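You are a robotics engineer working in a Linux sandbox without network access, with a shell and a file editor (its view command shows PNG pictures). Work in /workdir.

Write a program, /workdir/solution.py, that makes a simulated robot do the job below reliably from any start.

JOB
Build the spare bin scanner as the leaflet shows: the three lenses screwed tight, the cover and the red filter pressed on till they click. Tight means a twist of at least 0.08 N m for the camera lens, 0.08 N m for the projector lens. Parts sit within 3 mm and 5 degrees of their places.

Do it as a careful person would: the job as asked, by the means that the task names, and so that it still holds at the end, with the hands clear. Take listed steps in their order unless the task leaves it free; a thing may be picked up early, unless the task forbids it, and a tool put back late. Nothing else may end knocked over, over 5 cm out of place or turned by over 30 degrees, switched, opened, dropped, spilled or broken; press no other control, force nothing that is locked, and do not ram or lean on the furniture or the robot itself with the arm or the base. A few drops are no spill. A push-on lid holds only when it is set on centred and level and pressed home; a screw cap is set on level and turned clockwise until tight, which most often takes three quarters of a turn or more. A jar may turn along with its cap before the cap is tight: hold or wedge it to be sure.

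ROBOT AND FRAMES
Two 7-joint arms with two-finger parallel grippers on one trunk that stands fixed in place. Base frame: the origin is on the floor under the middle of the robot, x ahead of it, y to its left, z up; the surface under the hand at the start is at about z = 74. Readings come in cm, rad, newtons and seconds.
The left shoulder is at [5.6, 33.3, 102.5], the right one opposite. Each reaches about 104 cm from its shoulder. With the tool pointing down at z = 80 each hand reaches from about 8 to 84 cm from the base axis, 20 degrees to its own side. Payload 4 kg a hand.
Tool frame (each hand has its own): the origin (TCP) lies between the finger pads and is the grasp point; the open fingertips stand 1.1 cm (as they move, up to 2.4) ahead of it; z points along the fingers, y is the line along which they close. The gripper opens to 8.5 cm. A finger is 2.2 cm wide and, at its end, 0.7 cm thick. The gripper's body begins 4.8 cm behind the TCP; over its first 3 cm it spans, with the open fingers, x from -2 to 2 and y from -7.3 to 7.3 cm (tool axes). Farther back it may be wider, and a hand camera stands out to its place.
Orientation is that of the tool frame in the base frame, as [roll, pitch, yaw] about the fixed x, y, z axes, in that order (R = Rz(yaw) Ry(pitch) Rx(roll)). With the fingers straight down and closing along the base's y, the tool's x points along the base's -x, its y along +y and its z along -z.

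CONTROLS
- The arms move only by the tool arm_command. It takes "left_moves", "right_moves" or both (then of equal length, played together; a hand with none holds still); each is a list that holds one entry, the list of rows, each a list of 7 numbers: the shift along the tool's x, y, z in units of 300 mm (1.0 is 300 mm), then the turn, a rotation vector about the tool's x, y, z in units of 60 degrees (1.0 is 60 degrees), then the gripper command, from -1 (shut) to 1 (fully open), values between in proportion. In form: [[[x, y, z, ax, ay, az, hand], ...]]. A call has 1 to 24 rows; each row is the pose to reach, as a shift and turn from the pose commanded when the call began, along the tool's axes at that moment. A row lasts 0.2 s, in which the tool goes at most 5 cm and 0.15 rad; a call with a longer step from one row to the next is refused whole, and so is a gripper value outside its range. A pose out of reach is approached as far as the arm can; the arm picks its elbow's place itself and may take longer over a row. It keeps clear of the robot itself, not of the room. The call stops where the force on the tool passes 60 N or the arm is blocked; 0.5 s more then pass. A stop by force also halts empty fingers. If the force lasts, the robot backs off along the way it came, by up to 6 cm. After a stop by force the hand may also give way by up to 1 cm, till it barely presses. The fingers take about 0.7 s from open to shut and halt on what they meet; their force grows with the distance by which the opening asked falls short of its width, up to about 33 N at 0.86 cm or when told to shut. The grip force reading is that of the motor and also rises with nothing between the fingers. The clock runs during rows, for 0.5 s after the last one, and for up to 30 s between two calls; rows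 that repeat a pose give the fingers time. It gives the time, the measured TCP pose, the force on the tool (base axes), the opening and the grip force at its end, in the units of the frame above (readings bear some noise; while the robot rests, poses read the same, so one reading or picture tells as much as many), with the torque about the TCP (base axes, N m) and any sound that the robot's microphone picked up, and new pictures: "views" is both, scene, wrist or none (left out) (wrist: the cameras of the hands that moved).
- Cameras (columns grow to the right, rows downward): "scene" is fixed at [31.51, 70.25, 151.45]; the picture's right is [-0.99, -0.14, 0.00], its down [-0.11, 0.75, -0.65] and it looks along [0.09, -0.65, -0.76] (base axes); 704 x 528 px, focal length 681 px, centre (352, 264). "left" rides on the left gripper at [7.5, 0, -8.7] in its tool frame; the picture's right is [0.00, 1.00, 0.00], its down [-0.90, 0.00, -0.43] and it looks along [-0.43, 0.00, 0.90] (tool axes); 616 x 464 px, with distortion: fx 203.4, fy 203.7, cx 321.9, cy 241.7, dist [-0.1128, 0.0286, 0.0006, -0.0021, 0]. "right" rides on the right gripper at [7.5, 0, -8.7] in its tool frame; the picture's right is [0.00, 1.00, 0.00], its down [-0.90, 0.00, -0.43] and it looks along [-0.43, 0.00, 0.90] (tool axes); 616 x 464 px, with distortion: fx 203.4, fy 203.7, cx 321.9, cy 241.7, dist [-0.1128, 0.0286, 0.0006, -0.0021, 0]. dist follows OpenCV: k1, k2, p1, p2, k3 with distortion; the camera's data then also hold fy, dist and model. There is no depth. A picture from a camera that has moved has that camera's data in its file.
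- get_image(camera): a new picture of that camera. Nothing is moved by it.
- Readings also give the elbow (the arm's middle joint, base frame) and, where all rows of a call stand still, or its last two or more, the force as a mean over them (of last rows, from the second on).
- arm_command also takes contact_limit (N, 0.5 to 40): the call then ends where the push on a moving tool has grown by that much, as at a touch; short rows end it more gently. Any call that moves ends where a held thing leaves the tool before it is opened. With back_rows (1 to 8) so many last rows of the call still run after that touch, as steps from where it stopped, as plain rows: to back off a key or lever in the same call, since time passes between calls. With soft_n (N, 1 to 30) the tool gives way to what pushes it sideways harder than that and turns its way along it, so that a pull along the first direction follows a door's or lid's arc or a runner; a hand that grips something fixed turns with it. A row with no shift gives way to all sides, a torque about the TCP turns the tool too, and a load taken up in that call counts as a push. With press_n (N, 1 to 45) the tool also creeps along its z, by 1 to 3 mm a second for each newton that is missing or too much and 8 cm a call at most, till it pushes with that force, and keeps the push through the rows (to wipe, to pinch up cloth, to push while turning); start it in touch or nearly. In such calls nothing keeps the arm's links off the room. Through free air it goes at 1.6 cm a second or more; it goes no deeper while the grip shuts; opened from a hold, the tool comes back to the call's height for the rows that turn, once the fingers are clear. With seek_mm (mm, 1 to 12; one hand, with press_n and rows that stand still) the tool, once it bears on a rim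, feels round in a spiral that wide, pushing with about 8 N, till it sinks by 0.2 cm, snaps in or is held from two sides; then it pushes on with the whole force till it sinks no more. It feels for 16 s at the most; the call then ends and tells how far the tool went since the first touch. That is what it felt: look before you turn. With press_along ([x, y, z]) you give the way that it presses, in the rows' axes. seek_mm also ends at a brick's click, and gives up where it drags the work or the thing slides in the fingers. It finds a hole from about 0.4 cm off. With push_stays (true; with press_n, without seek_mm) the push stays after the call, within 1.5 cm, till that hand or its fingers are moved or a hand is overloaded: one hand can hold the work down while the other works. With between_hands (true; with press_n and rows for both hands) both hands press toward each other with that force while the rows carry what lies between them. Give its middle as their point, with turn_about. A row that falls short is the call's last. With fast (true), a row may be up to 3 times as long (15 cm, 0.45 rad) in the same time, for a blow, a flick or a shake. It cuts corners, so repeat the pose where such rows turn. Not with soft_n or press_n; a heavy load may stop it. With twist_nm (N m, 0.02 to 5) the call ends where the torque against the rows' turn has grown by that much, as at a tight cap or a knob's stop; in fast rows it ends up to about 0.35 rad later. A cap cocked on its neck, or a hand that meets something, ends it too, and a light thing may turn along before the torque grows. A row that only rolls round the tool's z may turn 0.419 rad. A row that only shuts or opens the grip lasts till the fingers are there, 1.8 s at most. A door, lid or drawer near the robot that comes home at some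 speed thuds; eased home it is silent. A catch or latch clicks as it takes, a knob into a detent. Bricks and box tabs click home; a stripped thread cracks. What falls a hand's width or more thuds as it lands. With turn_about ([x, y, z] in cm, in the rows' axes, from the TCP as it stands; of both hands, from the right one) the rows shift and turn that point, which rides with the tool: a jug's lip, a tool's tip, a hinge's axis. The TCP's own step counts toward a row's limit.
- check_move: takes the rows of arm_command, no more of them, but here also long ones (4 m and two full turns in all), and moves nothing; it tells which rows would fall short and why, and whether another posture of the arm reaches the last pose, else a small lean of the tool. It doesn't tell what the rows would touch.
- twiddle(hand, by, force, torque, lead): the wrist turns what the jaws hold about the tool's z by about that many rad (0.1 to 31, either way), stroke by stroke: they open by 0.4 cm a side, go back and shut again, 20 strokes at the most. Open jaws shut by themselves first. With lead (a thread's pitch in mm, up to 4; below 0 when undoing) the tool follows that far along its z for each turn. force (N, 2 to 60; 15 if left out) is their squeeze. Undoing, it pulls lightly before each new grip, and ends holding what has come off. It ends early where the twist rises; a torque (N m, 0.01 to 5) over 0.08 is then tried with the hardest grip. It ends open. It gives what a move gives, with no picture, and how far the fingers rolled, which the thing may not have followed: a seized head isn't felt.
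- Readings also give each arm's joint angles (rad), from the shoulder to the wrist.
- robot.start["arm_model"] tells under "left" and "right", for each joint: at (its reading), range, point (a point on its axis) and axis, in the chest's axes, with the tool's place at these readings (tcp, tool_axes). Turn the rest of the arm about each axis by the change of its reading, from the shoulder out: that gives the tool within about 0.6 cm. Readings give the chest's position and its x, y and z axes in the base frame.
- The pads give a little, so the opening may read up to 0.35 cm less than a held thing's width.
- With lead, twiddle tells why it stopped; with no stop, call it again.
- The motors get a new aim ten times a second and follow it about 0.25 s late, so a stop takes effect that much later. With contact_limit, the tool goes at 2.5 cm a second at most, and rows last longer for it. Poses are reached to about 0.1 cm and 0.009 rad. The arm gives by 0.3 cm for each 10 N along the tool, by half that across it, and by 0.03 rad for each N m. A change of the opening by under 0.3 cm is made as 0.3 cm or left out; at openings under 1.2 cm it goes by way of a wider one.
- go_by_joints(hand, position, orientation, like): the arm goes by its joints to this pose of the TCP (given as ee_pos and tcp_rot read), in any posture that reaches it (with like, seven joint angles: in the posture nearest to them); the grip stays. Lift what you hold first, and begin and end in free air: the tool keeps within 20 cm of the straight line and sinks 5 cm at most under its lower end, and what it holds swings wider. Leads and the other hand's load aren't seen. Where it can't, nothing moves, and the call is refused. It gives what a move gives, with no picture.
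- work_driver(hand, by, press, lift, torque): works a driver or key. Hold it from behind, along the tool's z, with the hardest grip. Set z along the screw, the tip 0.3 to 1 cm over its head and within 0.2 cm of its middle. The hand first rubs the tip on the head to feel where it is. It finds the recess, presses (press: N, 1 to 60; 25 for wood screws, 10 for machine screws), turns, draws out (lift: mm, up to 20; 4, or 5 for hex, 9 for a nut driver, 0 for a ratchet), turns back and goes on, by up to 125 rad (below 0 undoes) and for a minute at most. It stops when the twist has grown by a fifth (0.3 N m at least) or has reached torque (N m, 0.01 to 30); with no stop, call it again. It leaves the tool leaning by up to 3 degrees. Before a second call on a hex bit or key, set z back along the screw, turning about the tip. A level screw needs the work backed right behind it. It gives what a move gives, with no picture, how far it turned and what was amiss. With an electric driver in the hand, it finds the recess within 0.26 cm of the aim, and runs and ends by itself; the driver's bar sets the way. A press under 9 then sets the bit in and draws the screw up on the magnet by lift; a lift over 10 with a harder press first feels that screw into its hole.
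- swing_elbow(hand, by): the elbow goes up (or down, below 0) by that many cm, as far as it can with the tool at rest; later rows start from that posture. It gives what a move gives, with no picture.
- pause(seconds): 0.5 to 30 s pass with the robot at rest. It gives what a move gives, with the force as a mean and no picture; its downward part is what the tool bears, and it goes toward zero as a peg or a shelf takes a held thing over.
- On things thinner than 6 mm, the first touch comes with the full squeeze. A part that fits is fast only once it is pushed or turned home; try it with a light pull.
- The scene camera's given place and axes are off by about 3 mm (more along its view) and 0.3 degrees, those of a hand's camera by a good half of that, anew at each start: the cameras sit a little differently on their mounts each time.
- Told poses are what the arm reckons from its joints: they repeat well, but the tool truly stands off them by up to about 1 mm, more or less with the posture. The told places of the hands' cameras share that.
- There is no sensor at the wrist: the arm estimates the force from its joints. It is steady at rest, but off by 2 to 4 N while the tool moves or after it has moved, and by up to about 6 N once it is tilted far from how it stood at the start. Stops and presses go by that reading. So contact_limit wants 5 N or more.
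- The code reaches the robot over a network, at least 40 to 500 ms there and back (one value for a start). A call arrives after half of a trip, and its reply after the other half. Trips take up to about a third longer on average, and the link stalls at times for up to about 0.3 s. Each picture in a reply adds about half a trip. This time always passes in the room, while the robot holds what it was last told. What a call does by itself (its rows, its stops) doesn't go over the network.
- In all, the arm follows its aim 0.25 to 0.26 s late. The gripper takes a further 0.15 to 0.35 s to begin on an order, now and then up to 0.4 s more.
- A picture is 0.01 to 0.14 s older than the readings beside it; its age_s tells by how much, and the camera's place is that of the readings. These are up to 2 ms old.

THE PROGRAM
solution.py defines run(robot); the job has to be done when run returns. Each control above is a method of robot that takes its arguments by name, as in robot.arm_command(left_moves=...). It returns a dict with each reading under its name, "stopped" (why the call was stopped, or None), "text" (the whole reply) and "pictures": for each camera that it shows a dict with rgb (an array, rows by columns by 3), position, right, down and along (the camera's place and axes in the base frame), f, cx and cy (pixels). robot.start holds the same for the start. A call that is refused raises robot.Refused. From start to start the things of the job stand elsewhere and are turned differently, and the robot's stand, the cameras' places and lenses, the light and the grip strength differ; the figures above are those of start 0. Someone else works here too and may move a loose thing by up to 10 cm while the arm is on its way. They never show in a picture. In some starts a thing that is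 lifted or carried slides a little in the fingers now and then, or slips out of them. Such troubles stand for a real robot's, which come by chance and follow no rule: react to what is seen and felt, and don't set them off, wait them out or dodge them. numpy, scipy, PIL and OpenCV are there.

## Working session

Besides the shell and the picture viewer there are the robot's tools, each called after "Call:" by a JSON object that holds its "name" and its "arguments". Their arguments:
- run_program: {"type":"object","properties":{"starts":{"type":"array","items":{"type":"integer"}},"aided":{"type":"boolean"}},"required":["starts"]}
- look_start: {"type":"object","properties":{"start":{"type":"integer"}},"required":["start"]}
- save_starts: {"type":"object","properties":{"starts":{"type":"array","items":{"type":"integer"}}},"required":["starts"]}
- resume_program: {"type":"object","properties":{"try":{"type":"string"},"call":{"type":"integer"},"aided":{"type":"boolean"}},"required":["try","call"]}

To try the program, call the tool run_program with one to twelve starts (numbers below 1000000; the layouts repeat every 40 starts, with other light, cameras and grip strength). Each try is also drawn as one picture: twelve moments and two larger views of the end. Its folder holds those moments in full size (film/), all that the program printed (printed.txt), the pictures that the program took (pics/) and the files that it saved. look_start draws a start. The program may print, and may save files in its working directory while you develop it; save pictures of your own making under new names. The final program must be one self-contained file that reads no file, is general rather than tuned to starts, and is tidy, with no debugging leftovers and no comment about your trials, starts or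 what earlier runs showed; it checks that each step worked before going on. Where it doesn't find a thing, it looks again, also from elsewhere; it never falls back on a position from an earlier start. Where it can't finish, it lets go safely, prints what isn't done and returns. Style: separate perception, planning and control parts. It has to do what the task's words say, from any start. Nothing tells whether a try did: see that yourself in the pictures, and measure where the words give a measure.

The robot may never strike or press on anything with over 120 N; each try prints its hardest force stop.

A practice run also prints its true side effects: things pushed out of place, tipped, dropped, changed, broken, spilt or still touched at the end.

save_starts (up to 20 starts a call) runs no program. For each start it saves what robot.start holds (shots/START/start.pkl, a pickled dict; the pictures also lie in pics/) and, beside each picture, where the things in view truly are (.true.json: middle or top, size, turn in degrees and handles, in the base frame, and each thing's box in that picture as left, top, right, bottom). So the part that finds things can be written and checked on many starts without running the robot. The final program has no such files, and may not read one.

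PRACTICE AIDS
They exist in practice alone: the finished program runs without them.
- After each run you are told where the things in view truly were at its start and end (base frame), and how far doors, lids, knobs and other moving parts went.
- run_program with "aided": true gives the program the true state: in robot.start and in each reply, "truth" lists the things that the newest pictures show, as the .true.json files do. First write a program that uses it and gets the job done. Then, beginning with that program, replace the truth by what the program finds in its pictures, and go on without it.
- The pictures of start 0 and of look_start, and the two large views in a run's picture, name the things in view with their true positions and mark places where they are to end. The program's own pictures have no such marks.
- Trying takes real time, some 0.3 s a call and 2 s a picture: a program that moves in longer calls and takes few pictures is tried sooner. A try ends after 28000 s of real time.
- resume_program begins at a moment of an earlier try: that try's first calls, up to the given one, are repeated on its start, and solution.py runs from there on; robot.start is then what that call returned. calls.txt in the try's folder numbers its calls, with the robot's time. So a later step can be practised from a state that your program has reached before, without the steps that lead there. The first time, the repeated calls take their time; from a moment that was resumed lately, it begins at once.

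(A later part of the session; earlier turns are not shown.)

```bash
cd /workdir; cat src/45_parts.py src/50_reach.py
```

```text
FLAT = (BOARD, CHASSIS, COVER, SCANNER)         # things that a part may lie on


def resting_turns(shape, tilts):
    """Turns of a part with these tilts (degrees), about 25 degrees apart."""
    spins = np.arange(0, 2 * np.pi / shape.symmetry - 0.01, np.pi / 8) if shape.symmetry else [0]
    leans = [tilt * DEG * np.array([np.cos(a), np.sin(a), 0]) for tilt in tilts
             for a in np.linspace(0, 2 * np.pi, max(1, round(13 * np.sin(tilt * DEG))), endpoint=False)]
    return (pose(turn=leans)[:, None] @ pose(turn=np.outer(spins, UP))).reshape(-1, 4, 4)


def ground_under(points, things):
    """Height of the table, or of the flat things on it, under points."""
    height = np.full(points.shape[:-1], TABLE_TOP)
    for thing in things:
        if thing.shape in FLAT:
            local = apply(inverse(thing.pose), points)[..., :2]
            for lo, hi in thing.shape.boxes:
                over = np.all((local > lo[:2]) & (local < hi[:2]), axis=-1)
                height = np.where(over, np.maximum(height, thing.pose[2, 3] + hi[2]), height)
    return height


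def height_over_ground(shape, poses, things):
    points = apply(poses, shape.skin)
    return np.min(points[..., 2] - ground_under(points, things), axis=-1)


def best_views(views, point, count):
    """Near views of a point from differing directions."""
    around = point + lattice((-1.5, -1.5, 0), (1.5, 1.5, 1.5), 1.5)
    merit = np.array([view.sees(around).mean() ** 2 / length(view.eye - point) for view in views])
    sight = unit(np.array([view.eye for view in views]) - point)
    chosen = []
    while len(chosen) < count and merit.max() > 0.002:
        chosen.append(merit.argmax())
        merit *= ramp(length(sight - sight[chosen[-1]]), 0, 0.35)
    return [views[i] for i in chosen]


def distinct(shape, poses, score, count):
    """The best poses of a stack, no two alike."""
    middles, chosen = apply(poses, [shape.middle])[:, 0], []
    for i in np.argsort(-score):
        spin = wrap(yaw_of(inverse(poses[chosen]) @ poses[i]) * shape.symmetry)
        alike = (length(middles[chosen] - middles[i]) < 0.25) & (poses[chosen, :3, 2] @ poses[i, :3, 2] > 0.99)
        if not np.any(alike & (np.abs(spin) < 0.3)):
            chosen.append(i)
        if len(chosen) == count:
            break
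    return poses[chosen]


def rank(shape, poses, views, things):
    """Like judge, and poses count for less that float, lie in another thing or stand on their head."""
    score, share, sought = judge(shape, poses, views)
    share = share * np.minimum(sought / (0.28 * shape.edges[:, 6] @ shape.edges[:, 7]), 1)
    off = np.clip(np.abs(height_over_ground(shape, poses, things)) - 0.3, 0, 1)
    core = apply(poses, (shape.corners[::3] + shape.middle) / 2)
    for thing in things:
        if thing.shape not in FLAT:
            off += 3 * np.mean(thing.clearance(core) < 0, axis=1)
    return score - 2.5 * off - 0.5 * ramp(tilt_of(poses), 100 * DEG, 120 * DEG), share - 0.1 * off


def spill(shape, poses, views, spot):
    """How much of the part's colour that the pictures show round a spot lies outside the part's outline."""
    if shape.colour not in ('orange', 'red'):
        return 0.0
    outside, total = 0.0, 8.0
    for view in views:
        around = spot + lattice((-2.8, -2.8, 0), (2.8, 2.8, 0), 0.4) @ view.camera[:3, :3].T
        around = around[(likeness(view.colours(view.project(around)), shape.colour) > 0.7) & view.sees(around)]
        beyond = apply(inverse(poses), around + 6 * unit(around - view.eye))
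        outside += np.sum(~shape.hides(beyond, apply(inverse(poses), [view.eye]), skin=-0.12), 1)
        total += len(around)
    return outside / total


def fit_part(shape, spot, views, things, known=None):
    """Finds how a part lies at about this spot, among other things."""
    near = [thing for thing in things if thing.clearance(spot) < 8]
    screened = best_views([view.among(near) for view in views], spot, 4)
    if not screened:
        return None
    quick = [view.among([]) for view in screened[:2]]
    chance = np.random.default_rng(len(views))

    def improve(poses, stages):
        for used, reaches, keep in stages:
            poses = refine(shape, poses, used, reaches)
            score = rank(shape, poses, used, near)[0] - 15 * spill(shape, poses, used[:2], spot)
            poses = distinct(shape, poses, score, keep)
        return poses

    def set_down(turns, about, scatter):
        poses = shifted(turns, about - apply(turns, [shape.middle])[:, 0] + chance.normal(0, scatter, (len(turns), 3)))
        return shifted(poses, -np.outer(height_over_ground(shape, poses, near), UP))

    turns = np.concatenate([resting_turns(shape, (0, 0, 0, 0, 20, 20, 40, 65, 90))] * (1 if shape.symmetry else 3))
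    best = improve(set_down(turns, spot, 0.5), ((quick, (7, 5), 40), (screened[:3], (4, 3), 10), (screened, (2.5, 2), 3)))
    if known is not None:
        best = np.concatenate([best, known[None]])
    quarters = pose(turn=np.vstack([np.eye(3) * k * np.pi / 2 for k in (0, 0, 1, 2, 3)]))
    for _ in range(3):
        before, turns = best[0], (best[[0, 0, 0, -2, -1], None] @ quarters).reshape(-1, 4, 4)
        turns = pose(turn=chance.normal(0, 0.15, (len(turns), 3))) @ turns
        poses = np.concatenate([best, set_down(turns, apply(before, shape.middle), 0.35)])
        best = improve(poses, ((screened[:3], (5, 3), 10), (screened, (2.5, 2, 1.5), 3)))
        if distance(best[0], before) < 0.15 and best[0, :3, 2] @ before[:3, 2] > 0.995:
            break
    return Thing(shape, best[0], rank(shape, best[:1], screened, near)[1][0])


def card_in_rack(shape, views, board):
    """A card as it stands in one of the rack's slots."""
    slots = board.pose @ pose([(-27.2, y, 1.0) for y in (6.0, -4.0)])
    views = [view.among([board]) for view in best_views(views, slots[:, :3, 3].mean(0), 4)]
    slots = refine(shape, slots, views, (3, 2, 1.5), (0.3, 0.3, 0.001, 1e-4, 1e-4, 0.03))
    score, share, _ = judge(shape, slots, views)
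    return Thing(shape, slots[score.argmax()], share[score.argmax()])


class Spots:
    """Places in a stretch of the table where something small stands out, and the colours there."""

    NAMES = ('orange', 'red', 'green', 'blue', 'black', 'pale')

    def __init__(self, views, middle, half):
        self.level = Level(middle, half, BOARD_TOP + 1.2)
        self.maps = dict(zip(('corners',) + self.NAMES, np.moveaxis(self.level.mean(views, self._features), -1, 0)))

    def _features(self, colours):
        inside = cv2.erode((colours.max(-1) > 0.04).astype(np.float32), np.ones((5, 5)))
        xx, xy, yy = np.moveaxis(self.level.smooth(slope_tensor(colours) * inside[..., None], 0.8), -1, 0)
        least = (xx + yy) / 2 - np.sqrt((xx - yy) ** 2 / 4 + xy * xy)
        return np.stack([least / (least + 0.12)] + [likeness(colours, name) for name in self.NAMES], -1)

    def of(self, colour, things, count):
        """The likeliest spots for a part of this colour, clear of the things known."""
        level = self.level
        evidence = level.smooth(self.maps[colour], 0.9)
        if colour in ('black', 'pale'):
            evidence = self.maps['corners'] * (0.3 + np.minimum(evidence, 0.45))
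        for thing in things:
            if thing.shape is not BOARD:
                under = level.points - UP * (1.0 if thing.shape in (CHASSIS, SCANNER) else 0.0)
                evidence = evidence * (0.1 + 0.9 * ramp(thing.clearance(under), 0.0, 0.9))
        evidence = level.smooth(evidence, 1.0 if colour == 'pale' else 0.4)
        return [level.points[cell] for cell in level.peaks(evidence, 3.0, count, 0.03)]


SURE, LIKELY = 0.5, 0.36                        # shares of a fit


def find_parts(wanted, views, things, middle, half):
    """Searches a stretch of the table for the wanted small parts, apart from the things known."""
    spots, found = Spots(views, middle, half), []
    for colour in ('green', 'blue', 'orange', 'red', 'black', 'pale'):
        missing = [shape for shape in wanted if shape.colour.replace('silver', 'pale') == colour]
        fits = []
        for count, spot in enumerate(spots.of(colour, things + found, len(missing) + 3) if missing else [], 1):
            fits += filter(None, (fit_part(shape, spot, views, things + found) for shape in dict.fromkeys(missing)))
            chosen = choose(missing, fits)
            if len(chosen) == len(missing) and min(fit.share for fit in chosen) > SURE - 0.05 * (count - len(missing)):
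                break
        found += choose(missing, fits)
    return found


def choose(wanted, fits):
    """The best fits, one for each wanted shape and no two at one place."""
    wanted, chosen = list(wanted), []
    for fit in sorted(fits, key=lambda fit: -fit.share):
        if fit.shape in wanted and fit.share > LIKELY and all(length(fit.middle - c.middle) > 2.3 for c in chosen):
            wanted.remove(fit.shape)
            chosen.append(fit)
    return chosen


# ======================================================================
# Planning: where a hand can go
# ======================================================================

DOWN = pose(turn=(0, np.pi, 0))                 # fingers down, camera toward the robot
ROBOT_FRONT = 14.0                              # the hands keep ahead of this x


def tool_down(at, roll, lean=(0, 0, 0)):
    return pose(at, lean) @ pose(turn=np.multiply.outer(roll, UP)) @ DOWN


def lean_of(tools):
    return np.arccos(np.clip(-tools[..., 2, 2], -1, 1))


def backed(tools, by):
    return tools @ pose((0, 0, -by))


class Kinematics:
    """An arm with its elbow up."""

    EASY = np.array([(-2.4, 2.4), (-0.3, 1.9), (-1, 1), (0.45, 2.42), (-1.6, 1.6), (0.2, 1.9), (-2.55, 2.55)])

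    def __init__(self, model, chest):
        self.at, self.points = np.array(model['at']), apply(chest, model['point'])
        self.axes = unit(np.array(model['axis']) @ chest[:3, :3].T)
        tool = pose(model['tcp'])
        tool[:3, :3] = np.transpose(model['tool_axes'])
        self.tool, self.shoulder = chest @ tool, self.points[0]

    def bearing(self, points):
        away = np.asarray(points) - self.shoulder
        return np.arctan2(away[..., 1], away[..., 0])

    def forward(self, joints):
        T, points, axes = np.tile(np.eye(4), (len(joints), 1, 1)), [], []
        for point, axis, turn in zip(self.points, self.axes, (joints - self.at).T):
            points.append(T[:, :3, :3] @ point + T[:, :3, 3])
            axes.append(T[:, :3, :3] @ axis)
            T = T @ pose(point, np.outer(turn, axis)) @ pose(-point)
        return T @ self.tool, np.stack(points, 1), np.stack(axes, 1)

    def solve(self, tools):
        """Joint angles for a stack of tool poses, and how far (rad) they stay inside their easy ranges."""
        joints, free = np.tile([0, 0.5, 0, 1.6, 0, 1.05, 0.0], (len(tools), 1)), [0, 1, 3, 4, 5]
        joints[:, 0] = self.axes[0, 2] * self.bearing(backed(tools, 31)[:, :3, 3])
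        for _ in range(12):
            T, points, axes = self.forward(joints)
            miss = np.c_[tools[:, :3, 3] - T[:, :3, 3], 30 * (tools[:, :3, 2] - T[:, :3, 2])]
            rates = np.concatenate([np.cross(axes, T[:, None, :3, 3] - points), 30 * np.cross(axes, T[:, None, :3, 2])], -1)
            rates = rates[:, free]
            step = np.linalg.solve(rates @ np.swapaxes(rates, 1, 2) + 2 * np.eye(5), rates @ miss[..., None])[..., 0]
            joints[:, free] += step / np.maximum(np.abs(step).max(1, keepdims=True) / 0.4, 1)
        joints[:, 6] = yaw_of(inverse(T) @ tools) * np.sign(np.sum(axes[:, 6] * T[:, :3, 2], 1))
        ease = np.minimum(joints - self.EASY[:, 0], self.EASY[:, 1] - joints).min(1)
        return joints, np.where(length(miss) < 0.2, ease, -1.0)

    def ease(self, tools):
        return self.solve(tools)[1]


@lru_cache(maxsize=None)
def hand_points(opening):
    """Points on the hand's surface, and the margin that each wants."""
    boxes = finger_boxes(opening) + HAND_BOXES
    grades = [(0.55, 0.1), (0.9, 0.15), (1.3, 0.3), (1.3, 0.3), (2.0, 0.4)] * 2 + [(2.5, 0.7), (5.0, 1.5), (2.0, 0.7), (4.0, 1.2)]
    points, margins = [], []
    for (lo, hi), (step, margin) in zip(boxes, grades):
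        filled = lattice(lo, hi, step)
        points.append(filled[box_clearance(filled, lo, hi) > -0.01])
        margins += [margin] * len(points[-1])
    return np.vstack(points), np.array(margins)


def room(tools, opening, things, load=None):
    """The spare room (cm, 3 at most) round a hand and its load at a stack of poses."""
    points, margins = hand_points(round(float(opening), 1))
    if load is not None:
        skin = load.shape.skin[::1 + len(load.shape.skin) // 250]
        points, margins = np.vstack([points, apply(load.pose, skin)]), np.r_[margins, np.zeros(len(skin))]
    cloud = apply(tools, points).astype(np.float32)
    least = np.minimum(cloud[..., 2] - TABLE_TOP, cloud[..., 0] - ROBOT_FRONT)
    for thing in things:
        corners = apply(thing.pose, thing.shape.corners)
        lo, hi = corners.min(0) - 3.5, corners.max(0) + 3.5
        near = (cloud[..., 2] < hi[2]) & (cloud[..., 0] > lo[0]) & (cloud[..., 0] < hi[0])
        near &= (cloud[..., 1] > lo[1]) & (cloud[..., 1] < hi[1])
        least[near] = np.minimum(least[near], thing.clearance(cloud[near]))
    return np.minimum((least - margins).min(-1), 3.0)


def straight(start, goal, pace):
    """Poses along the straight way to a goal, one for each row of a command."""
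    turn = turn_between(start, goal)
    count = int(max(distance(start, goal) / pace, length(turn) / 0.13)) + 1
    share = np.arange(1, count + 1)[:, None] / count
    return shifted(turned(np.tile(start, (count, 1, 1)), share * turn), share * (goal - start)[:3, 3])


def swing(arm, start, goal, pace):
    """Poses from start to goal that pass round the shoulder and roll the way that the wrist allows."""
    leans = [turn_onto(-UP, T[:3, 2]) if lean_of(T) > 1e-4 else np.zeros(3) for T in (start, goal)]
    rolls = [yaw_of(pose(turn=-lean) @ T @ DOWN) for lean, T in zip(leans, (start, goal))]
    ends = np.array([start[:3, 3], goal[:3, 3]])
    nearest = min(length((ends - arm.shoulder)[:, :2]).min(), 33.0)
    short, ways = wrap(rolls[1] - rolls[0]), []
    for roll in (short, short - np.copysign(2 * np.pi, short)):
        count = int(max(1.1 * distance(start, goal) / pace, (abs(roll) + length(leans[1] - leans[0])) / 0.14)) + 1
        share = np.arange(1, count + 1)[:, None] / count
        at = ends[0] + share * (ends[1] - ends[0])
        away = (at - arm.shoulder) * (1, 1, 0)
        at += unit(away) * np.maximum(nearest - length(away), 0)[:, None]
        poses = tool_down(at, rolls[0] + share[:, 0] * roll, leans[0] + share * (leans[1] - leans[0]))
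        if np.abs(np.diff(arm.solve(np.concatenate([start[None], poses]))[0][:, 6])).max() < np.pi:
            return poses
        ways.append(poses)
    return ways[0]


def route(arm, start, goal, opening, things, load=None, pace=4.4):
    """A way up, across and down that is as low as it can be while clear of all things."""
    best, best_room = None, -np.inf
    lowest = min(start[2, 3], goal[2, 3])
    for height in lowest + np.array([0, 2, 4, 6, 9, 13, 18]):
        top, over = (shifted(T, UP * max(height - T[2, 3], 0)) for T in (start, goal))
        across = swing(arm, top, over, pace)
        spare = room(swing(arm, top, over, 1.5) if len(across) < 8 else across, opening, things, load).min()
        if spare > best_room + 0.2:
            rise = [straight(start, top, pace), top[None]] if distance(start, top) > 0.1 else []
            fall = [over[None], straight(over, goal, 2.5)] if distance(over, goal) > 0.1 else []
            best, best_room = np.concatenate(rise + [across] + fall), spare
        if spare > 1.8:
            break
    return best


def viewpoints(arm, point, opening, things, load=None, height=12.0):
    """Tool poses from which the camera sees a point well, each from another side, the easiest first."""
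    rolls = np.arange(12) * np.pi / 6
    for lift in (0, 4, 9):
        tools = tool_down(np.asarray(point) + UP * (height + lift), rolls) @ pose((-1.5, 0, 0))
        away = (tools[:, :3, 3] - arm.shoulder) * (1, 1, 0)
        tools = shifted(tools, unit(away) * (np.clip(length(away), 27, 68) - length(away))[:, None])
        value = np.minimum(arm.ease(tools), room(tools, opening, things, load) - 1.0)
        if np.sum(value > 0) >= 5:
            break
    return tools[[i for i in np.argsort(-value) if value[i] > 0]]
```

```bash
cd /workdir; cat src/55_grasps.py; cat tools/lib.py tools/guard.py tools/data.py; cat tmp/t14.py
```

```text
# ======================================================================
# Planning: grasps and moves
# ======================================================================

# Widths along the part's x and y (None: not gripped that way), height of the grip's middle,
# and how far the fingertips may reach past it; the first reach is the one for fitting the part.
GRIPS = {
    CAMERA_MODULE: ((2.9, 2.9), 1.5, (0.0, 0.6)),
    PROJECTOR_MODULE: ((4.4, 3.6), 1.5, (0.0, 0.6)),
    HEAT_SINK: ((2.4, 4.0), 1.4, (-0.1, 0.5)),
    GREEN_CARD: ((0.4, None), 1.5, (0.0, -0.4)),
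    BLUE_CARD: ((0.4, None), 1.5, (0.0, -0.4)),
    CAMERA_LENS: ((3.0, 3.0), 1.85, (0.5, 0.0)),
    PROJECTOR_LENS: ((3.4, 3.4), 1.9, (0.5, 0.0)),
    FILTER: ((3.5, 3.5), 0.65, (0.35, 0.1)),
    COVER: ((None, 5.6), 1.5, (0.2,)),
}
HOVER = 5.5                                     # the hand stops this far from a grasp to look
SLACK = 0.9                                     # the fingers open this much wider than a part to leave it


@dataclass
class Grasp:
    """A way to hold a part, and (once tried out at a place) with which hand and how well."""
    hold: np.ndarray                            # the part's pose in the tool frame
    width: float
    fitting: bool                               # along the part's axis, as fitting it needs
    merit: float = 0.0
    side: str = None
    opening: float = 0.0


@dataclass
class Move:
    part: Thing
    grasp: Grasp
    target: np.ndarray                          # the part's pose at the end
    final: bool                                 # to its seat, not to a stop on the way


@lru_cache(maxsize=None)
def grasps_of(shape):
    widths, height, reaches = GRIPS[shape]
    steps, out = np.arange(-12, 12) * 15 * DEG, []
    spins = steps[::6] if shape.symmetry else steps
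    offsets = (0, -2.5, 2.5) if shape is COVER else (0, -0.6, 0.6) if shape.symmetry else (0,)
    for spin, pitch, reach, offset in itertools.product(spins, [0] if shape is COVER else steps, reaches, offsets):
        width = widths[int(abs(np.cos(spin)) > 0.5)]
        if width and not (offset and pitch):
            tool = pose(UP * height, UP * spin) @ pose(turn=(0, pitch, 0)) @ DOWN @ pose((offset, 0, reach - fingertip(width)))
            fitting = pitch == 0 and reach <= reaches[0]
            merit = 0.3 * reach - 0.3 * (offset != 0) - (0.2 if shape is HEAT_SINK and width < 3 else 0)
            out.append(Grasp(inverse(tool), width, fitting, merit))
    if shape is not COVER and widths[0] > 1:    # by its two ends
        for spin, flip, reach in itertools.product(steps, (1, -1), (0.0, 0.6)):
            tool = pose(shape.middle, UP * spin) @ pose(turn=(flip * np.pi / 2, 0, 0))
            tool = tool @ pose((0, 0, reach - fingertip(shape.size[2])))
            out.append(Grasp(inverse(tool), shape.size[2], False, 0.3 * reach - 0.5))
    return out


def standing_on(shape, turns, spots):
    """Poses with these turns whose middles are over the spots and whose lowest points are on them."""
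    corners = apply(turns, shape.corners)
    foot = np.c_[apply(turns, [shape.middle])[:, 0, :2], corners[..., 2].min(1)]
    return shifted(turns, spots - foot)


class Planner:
    """Chooses how to get a part to its seat: straight there, or by way of standing it up somewhere."""

    def __init__(self, arms, busy):
        self.arms, self.busy = arms, busy       # kinematics by side; the side that is at work

    def plan(self, part, seats, things):
        """The next move for a part; seats are the poses that it may end in, the better ones first."""
        return self.direct(part, seats, things) or self.stand_up(part, seats, things) or self.lay_out(part, things)

    def picks(self, part, things, wanted):
        """Those of the wanted grasps with which a hand can take a part where it is, the best first."""
        grasps = list(filter(wanted, grasps_of(part.shape)))
        tools = part.pose @ inverse(np.array([grasp.hold for grasp in grasps]))
        keep = lean_of(tools) < 62 * DEG
        grasps, tools, out = list(itertools.compress(grasps, keep)), tools[keep], []
        if not grasps:
            return out
        ease = {side: np.minimum(arm.ease(tools), arm.ease(backed(tools, HOVER))) for side, arm in self.arms.items()}
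        widths = np.array([grasp.width for grasp in grasps])
        for width in np.unique(widths):
            rows = np.flatnonzero((widths == width) & (np.max(list(ease.values()), axis=0) > 0))
            shut = np.minimum(room(tools[rows], width, things), room(shifted(tools[rows], 3 * UP), width, things))
            rows, shut = rows[shut > 0], shut[shut > 0]
            for slack in (2.0, 1.3, 0.8):
                opening = max(width + slack, 1.3)
                spare = np.min([room(backed(tools[rows], by), opening, things) for by in (0, 2, HOVER)] + [shut], axis=0)
                done = spare > (0 if slack < 1 else np.minimum(0.25, shut - 0.01))
                for i, free in zip(rows[done], spare[done]):
                    merit = grasps[i].merit + 1.5 * min(free, 0.6) + 0.3 * slack - 0.4 * lean_of(tools[i])
                    out += [replace(grasps[i], side=side, opening=opening,
                                    merit=merit + 2 * min(ease[side][i], 0.3) + 0.2 * (side == self.busy))
                            for side in ease if ease[side][i] > 0]
                rows, shut = rows[~done], shut[~done]
        return sorted(out, key=lambda grasp: -grasp.merit)

    def drops(self, grasp, targets, things):
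        """How well a hand with this grasp can leave its part at each of a stack of poses; not at all below zero."""
        arm, tools = self.arms[grasp.side], targets @ inverse(grasp.hold)
        ease = np.minimum(arm.ease(tools), arm.ease(shifted(tools, HOVER * UP)))
        merit, tools = np.full(len(tools), -1.0), tools[ease > 0]
        opening = max(grasp.width + SLACK, 1.3)
        spare = np.min([room(tools, grasp.width, things)] + [room(backed(tools, by), opening, things) for by in (0, 2.5)], 0)
        merit[ease > 0] = np.where(spare > 0, 2 * np.minimum(ease[ease > 0], 0.4) + np.minimum(spare, 0.6), -1)
        return merit

    def roll_needed(self, part, grasp, targets):
        tools = np.concatenate([part.pose[None], targets]) @ inverse(grasp.hold)
        wrist = self.arms[grasp.side].solve(tools)[0][:, 6]
        return np.abs(wrist[1:] - wrist[0])

    def direct(self, part, seats, things, tries=12):
        best, best_merit = None, -np.inf
        picks = self.picks(part, things, lambda grasp: grasp.fitting)
        for side in self.arms:
            for grasp in [grasp for grasp in picks if grasp.side == side][:tries]:
                merit = self.drops(grasp, seats, things)
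                total = grasp.merit + merit - 0.08 * self.roll_needed(part, grasp, seats)
                if part.shape in (GREEN_CARD, BLUE_CARD):
                    total[1:] -= 3                  # a card keeps its face toward the same end
                total[merit < 0] = -np.inf
                if total.max() > best_merit:
                    best, best_merit = Move(part, grasp, seats[total.argmax()], True), total.max()
        return best

    def stand_up(self, part, seats, things):
        """A move that leaves the part upright on a free spot from which it can go to its seat."""
        if part.shape in (GREEN_CARD, BLUE_CARD):
            return None
        picks = self.picks(part, things, lambda grasp: lean_of(inverse(grasp.hold)) < 47 * DEG)
        return self.stop_over(part, picks, things, lambda turns: turns[:, 2, 2] > 0.999,
                              lambda there: self.direct(there, seats, things, tries=2))

    def lay_out(self, part, things):
        """A move that leaves the part on its side on a free spot where it can be stood up."""
        def stable(turns):
            return (np.abs(turns[:, 2, 2]) < 0.01) & ((np.abs(turns[:, 2, :2]).max(1) > 0.999) | (not part.shape.symmetry))

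        def open_to_stand_up(there):
            return self.picks(facing_its_lean(there), things, lambda grasp: lean_of(inverse(grasp.hold)) < 47 * DEG
                              and abs((there.pose @ inverse(grasp.hold))[2, 1]) < 0.3)

        if part.shape in (GREEN_CARD, BLUE_CARD, COVER):
            return None
        return self.stop_over(part, self.picks(part, things, lambda grasp: True), things, stable, open_to_stand_up)

    def stop_over(self, part, picks, things, rests, leads_on):
        spots = free_spots(things, part.middle)
        tools = np.array([tool_down((0, 0, 0), roll) @ pose(turn=(0, lean, 0))
                          for roll in np.arange(12) * np.pi / 6 for lean in np.arange(-3, 4) * 15 * DEG])
        options = []
        for grasp in varied(picks, 8):
            turns = tools @ grasp.hold
            turns = turns[rests(turns)]
            turns = turns[np.argsort(lean_of(turns @ inverse(grasp.hold)), kind='stable')[:12]]
            if not len(turns) or not len(spots):
                continue
            targets = standing_on(part.shape, np.tile(turns, (len(spots), 1, 1)), np.repeat(spots[:, :3], len(turns), 0))
            merit = self.drops(grasp, targets, things)
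            total = grasp.merit + merit + np.repeat(spots[:, 3], len(turns)) - 0.08 * self.roll_needed(part, grasp, targets)
            total -= 0.5 * lean_of(targets @ inverse(grasp.hold))
            options += [(total[i], grasp, targets[i]) for i in np.flatnonzero(merit >= 0)]
        tried = []
        for _, grasp, target in sorted(options, key=lambda option: -option[0]):
            there = Thing(part.shape, target)
            if len(tried) < 24 and not any(alike(there, other) for other in tried):
                tried.append(there)
                if leads_on(there):
                    return Move(part, grasp, target, False)
        return None

    def clear_way(self, part, seats, things, movable):
        """A move that takes away a loose neighbour which keeps the hands from a part."""
        for other in sorted(movable, key=lambda other: length(other.middle - part.middle))[:3]:
            rest = [thing for thing in things if thing is not other]
            if length(other.middle - part.middle) < 12 and self.plan(part, seats, rest):
                around = rest + [part]
                picks = self.picks(other, around, lambda grasp: lean_of(inverse(grasp.hold)) < 47 * DEG)
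                move = self.stop_over(other, picks, around, lambda turns: turns[:, 2, 2] > 0.999, lambda there: True)
                move = move or self.lay_out(other, around)
                if move:
                    return move
        return None


def alike(one, other):
    return length(one.middle - other.middle) < 1 and one.pose[:3, 2] @ other.pose[:3, 2] > 0.95


def varied(picks, count):
    """The best grasps, with no two from the same hand and direction."""
    chosen = []
    for grasp in picks:
        if not any(other.side == grasp.side and length(turn_between(other.hold, grasp.hold)) < 0.2 for other in chosen):
            chosen.append(grasp)
        if len(chosen) == count:
            break
    return chosen


def facing_its_lean(part):
    """A round part, spun about its axis so that its y is level."""
    if part.shape.symmetry or tilt_of(part.pose) < DEG:
        return part
    return replace(part, pose=part.pose @ pose(turn=UP * np.arctan2(part.pose[2, 1], part.pose[2, 0])))


def free_spots(things, near, count=6):
    """Level places with room round them: rows of x, y, z and merit."""
    board = next(thing for thing in things if thing.shape is BOARD)
    points = apply(board.pose, lattice((-46, -12, 0), (46, 14, 0), 2.0))
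    heights = ground_under(points[:, None] + lattice((-3, -3, 0), (3, 3, 0), 1.5), things)
    points[:, 2] = heights[:, 0]
    points = points[(np.ptp(heights, axis=1) < 0.01) & (points[:, 2] < BOARD_TOP + 0.01)]
    spare = np.min([thing.clearance(points + UP * 0.5) for thing in things if thing is not board], axis=0)
    merit = np.where(spare > 3.5, 0.2 * np.minimum(spare, 7.5) - 0.01 * length(points - near), -np.inf)
    merit -= 0.04 * np.maximum(38 - points[:, 0], 0) + 0.02 * np.maximum(np.abs(points[:, 1]) - 18, 0)
    chosen = []
    while len(chosen) < count and merit.max() > -np.inf:
        chosen.append(np.r_[points[merit.argmax()], merit.max()])
        merit[length(points - chosen[-1][:3]) < 9] = -np.inf
    return np.reshape(chosen, (-1, 4))


import glob,sys,pickle,time,os
os.environ['OPENBLAS_NUM_THREADS']='1'
sys.path.insert(0,'/workdir/tools')
exec(compile(''.join(open(f).read() for f in sorted(glob.glob('/workdir/src/*.py'))),'/workdir/tmp/all.py','exec'))
open('/workdir/tmp/all.py','w').write(''.join(open(f).read() for f in sorted(glob.glob('/workdir/src/*.py'))))
from data import frames
np.set_printoptions(precision=3,suppress=True,linewidth=160)
def toolpose(o,s):
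    T=pose(o[s+'_ee_pos']); T[:3,:3]=Rotation.from_euler('xyz',o[s+'_tcp_rot']).as_matrix(); return T
def loadviews(run):
    M={'left':Camera(),'right':Camera()}; out=[]
    for i,s,p,o in frames(run):
        v=View(p,toolpose(o,s),o[s+'_finger_gap'],M[s]); v.side=s; v.i=i; v.o=o; v.file=p['file']; out.append(v)
    return out,M
def truth(views,first=True):
    T={}
    for v in views:
        for t in v.o.get('truth',[]):
            if 'yaw' in t: T.setdefault(t['name'],{}).setdefault(tuple(t['centre']),t)
    return {k:list(v.values()) for k,v in T.items()}
def tpose(t): return flat_pose(*t['centre'][:2],t['foot_top_z'][0],t['yaw']*DEG)
def draw(view,things,sc=3,box=None,half=None,mask=False):
    im=view.rgb[...,::-1].copy()
    if mask: im[view.clear==0]=im[view.clear==0]//2+np.uint8([90,0,90])
    if half:
        c=view.project(apply(things[0][1],things[0][0].middle)).astype(int); c=np.clip(c,half,np.array([616,464])-half); box=(c[0]-half,c[1]-half,c[0]+half,c[1]+half)
    box=box or (0,0,616,464)
    im=cv2.resize(im[box[1]:box[3],box[0]:box[2]],None,fx=sc,fy=sc,interpolation=cv2.INTER_CUBIC)
    for sh,T in things:
        t=Traces(sh,T[None],view)
        for uv,w,s in zip(t.uv[0],t.weight[0],t.support()[0]):
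            if w>0: cv2.circle(im,tuple(int(x) for x in np.round((uv-box[:2]+0.5)*sc-0.5)),1,(0,255,0) if s>0.42 else (255,0,255),-1)
    return im
def sheet(ims,cols,f='tmp/a.png'):
    ims=list(ims)
    while len(ims)%cols: ims.append(ims[0]*0)
    cv2.imwrite(f,np.vstack([np.hstack(ims[r:r+cols]) for r in range(0,len(ims),cols)]))

RUNS=['runs/007_start%d'%i for i in(12,23,26)]+['runs/008_start%d'%i for i in(0,1,10,11,14,28)]
def prepared(run):
    V,M=loadviews(run); T=truth(V); ch=tpose(T['scanner chassis'][-1]); S=[v for v in V if v.i>0 and v.tool[2,3]>93]
    for s in M:
        M[s].grey=board_grey([v for v in S if v.side==s])
        calibrate(CHASSIS,ch,[v for v in V if v.side==s and v.i>0 and v.tool[2,3]>85.5])
    return V,T,S
NAMES={'camera module':CAMERA_MODULE,'projector module':PROJECTOR_MODULE,'heat sink':HEAT_SINK,'green circuit card':GREEN_CARD,'blue circuit card':BLUE_CARD,'camera lens':CAMERA_LENS,'projector lens':PROJECTOR_LENS,'lens filter':FILTER,'scanner cover':COVER}

# ---- development harness ----
import time as _time, pickle as _pickle, signal as _signal, traceback as _tb
class _Stop(BaseException): pass
class _Guard:
    def __init__(s,robot,max_calls,max_wall):
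        s._r=robot; s.start=robot.start; s.Refused=robot.Refused; s.log=[]; s.t0=_time.time(); s.mc=max_calls; s.mw=max_wall; s.wall=0
        s.log.append(('start',{},s._strip(robot.start),0,0))
    def _strip(s,o):
        o=dict(o)
        if o.get('pictures'):
            o['pictures']={c:{**{k:v for k,v in p.items() if k!='rgb'},'hash':int(p['rgb'][::7,::7].astype('int64').sum())} for c,p in o['pictures'].items()}
        return o
    def __getattr__(s,name):
        f=getattr(s._r,name)
        def call(**k):
            t=_time.time()
            if len(s.log)>s.mc or t-s.t0>s.mw: raise _Stop()
            o=f(**k); s.wall+=_time.time()-t
            s.log.append((name,k,s._strip(o),t-s.t0,_time.time()-t)); return o
        return call
_inner=run
def run(robot):
    g=_Guard(robot,MAX_CALLS,MAX_WALL)
    def alarm(*a): raise _Stop()
    try: _signal.signal(_signal.SIGALRM,alarm); _signal.alarm(int(MAX_WALL+60))
    except Exception: pass
    try: _inner(g)
    except _Stop: print('WATCHDOG'); _tb.print_exc(limit=-6)
    except Exception: print('CRASH'); print(_tb.format_exc())
    finally:
        try: _signal.alarm(0)
        except Exception: pass
        _pickle.dump(g.log,open('log.pkl','wb'))
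        print('wall %.0f s, in calls %.0f s, calls %d, began %.0f'%(_time.time()-g.t0,g.wall,len(g.log),g.t0%10000))
import pickle,glob,cv2,numpy as np,json,os
def frames(run,cams=('left','right')):
    """list of (call index, side, picture dict with rgb, reply)"""
    log=pickle.load(open(run+'/log.pkl','rb'))
    cf=run+'/hash.json'
    if os.path.exists(cf): H=json.load(open(cf))
    else:
        H={str(int(cv2.imread(f)[::7,::7].astype('int64').sum())):f for f in sorted(glob.glob(run+'/pics/*.png'))}; json.dump(H,open(cf,'w'))
    out=[]
    last={}
    for i,(n,k,o,t,dt) in enumerate(log):
        o=last={**last,**o,"pictures":o.get("pictures")}
        for c,p in (o.get('pictures') or {}).items():
            if c in cams and str(p['hash']) in H:
                p=dict(p); p['file']=H[str(p['hash'])]; p['rgb']=cv2.imread(p['file'])[...,::-1].copy(); out.append((i,c,p,o))
    return out
exec(open('tools/lib.py').read())
W=[CAMERA_MODULE]*2+[HEAT_SINK,FILTER,PROJECTOR_MODULE,PROJECTOR_LENS]+[CAMERA_LENS]*2
for run in [RUNS[int(a)] for a in sys.argv[1:]]:
    V,T,S=prepared(run); B=find_board(S)[0]
    C=Thing(CHASSIS,find_on_board(CHASSIS,S,B)[0])
    things=[Thing(BOARD,B),C,Thing(COVER,find_on_board(COVER,[v.without([C]) for v in S],B)[0]),Thing(BASKET,find_basket(S,B)),Thing(LEAFLET,find_leaflet(S,B)),Thing(find_cloth(S,B),pose())]
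    things+=[card_in_rack(c,S,things[0]) for c in(GREEN_CARD,BLUE_CARD)]
    F=find_parts(W,S,things,B[:2,3],(25,42)); out=[]
    for f in F:
        tt=min([x for l in T.values() for x in l],key=lambda x:length(f.middle[:2]-x['centre'][:2]))
        if NAMES.get(tt['name']) is not f.shape or abs(tilt_of(f.pose)/DEG-tt['tilt'])>8: print(run,f.shape.name,'WRONG',tt['name'],f.share,tilt_of(f.pose)/DEG,tt['tilt'])
    pickle.dump([(t.shape.name,t.pose,t.shape.boxes) for t in things+F],open('tmp/scene_%s.pkl'%run.split('start')[1],'wb')); print(run,len(F),min(f.share for f in F))
```

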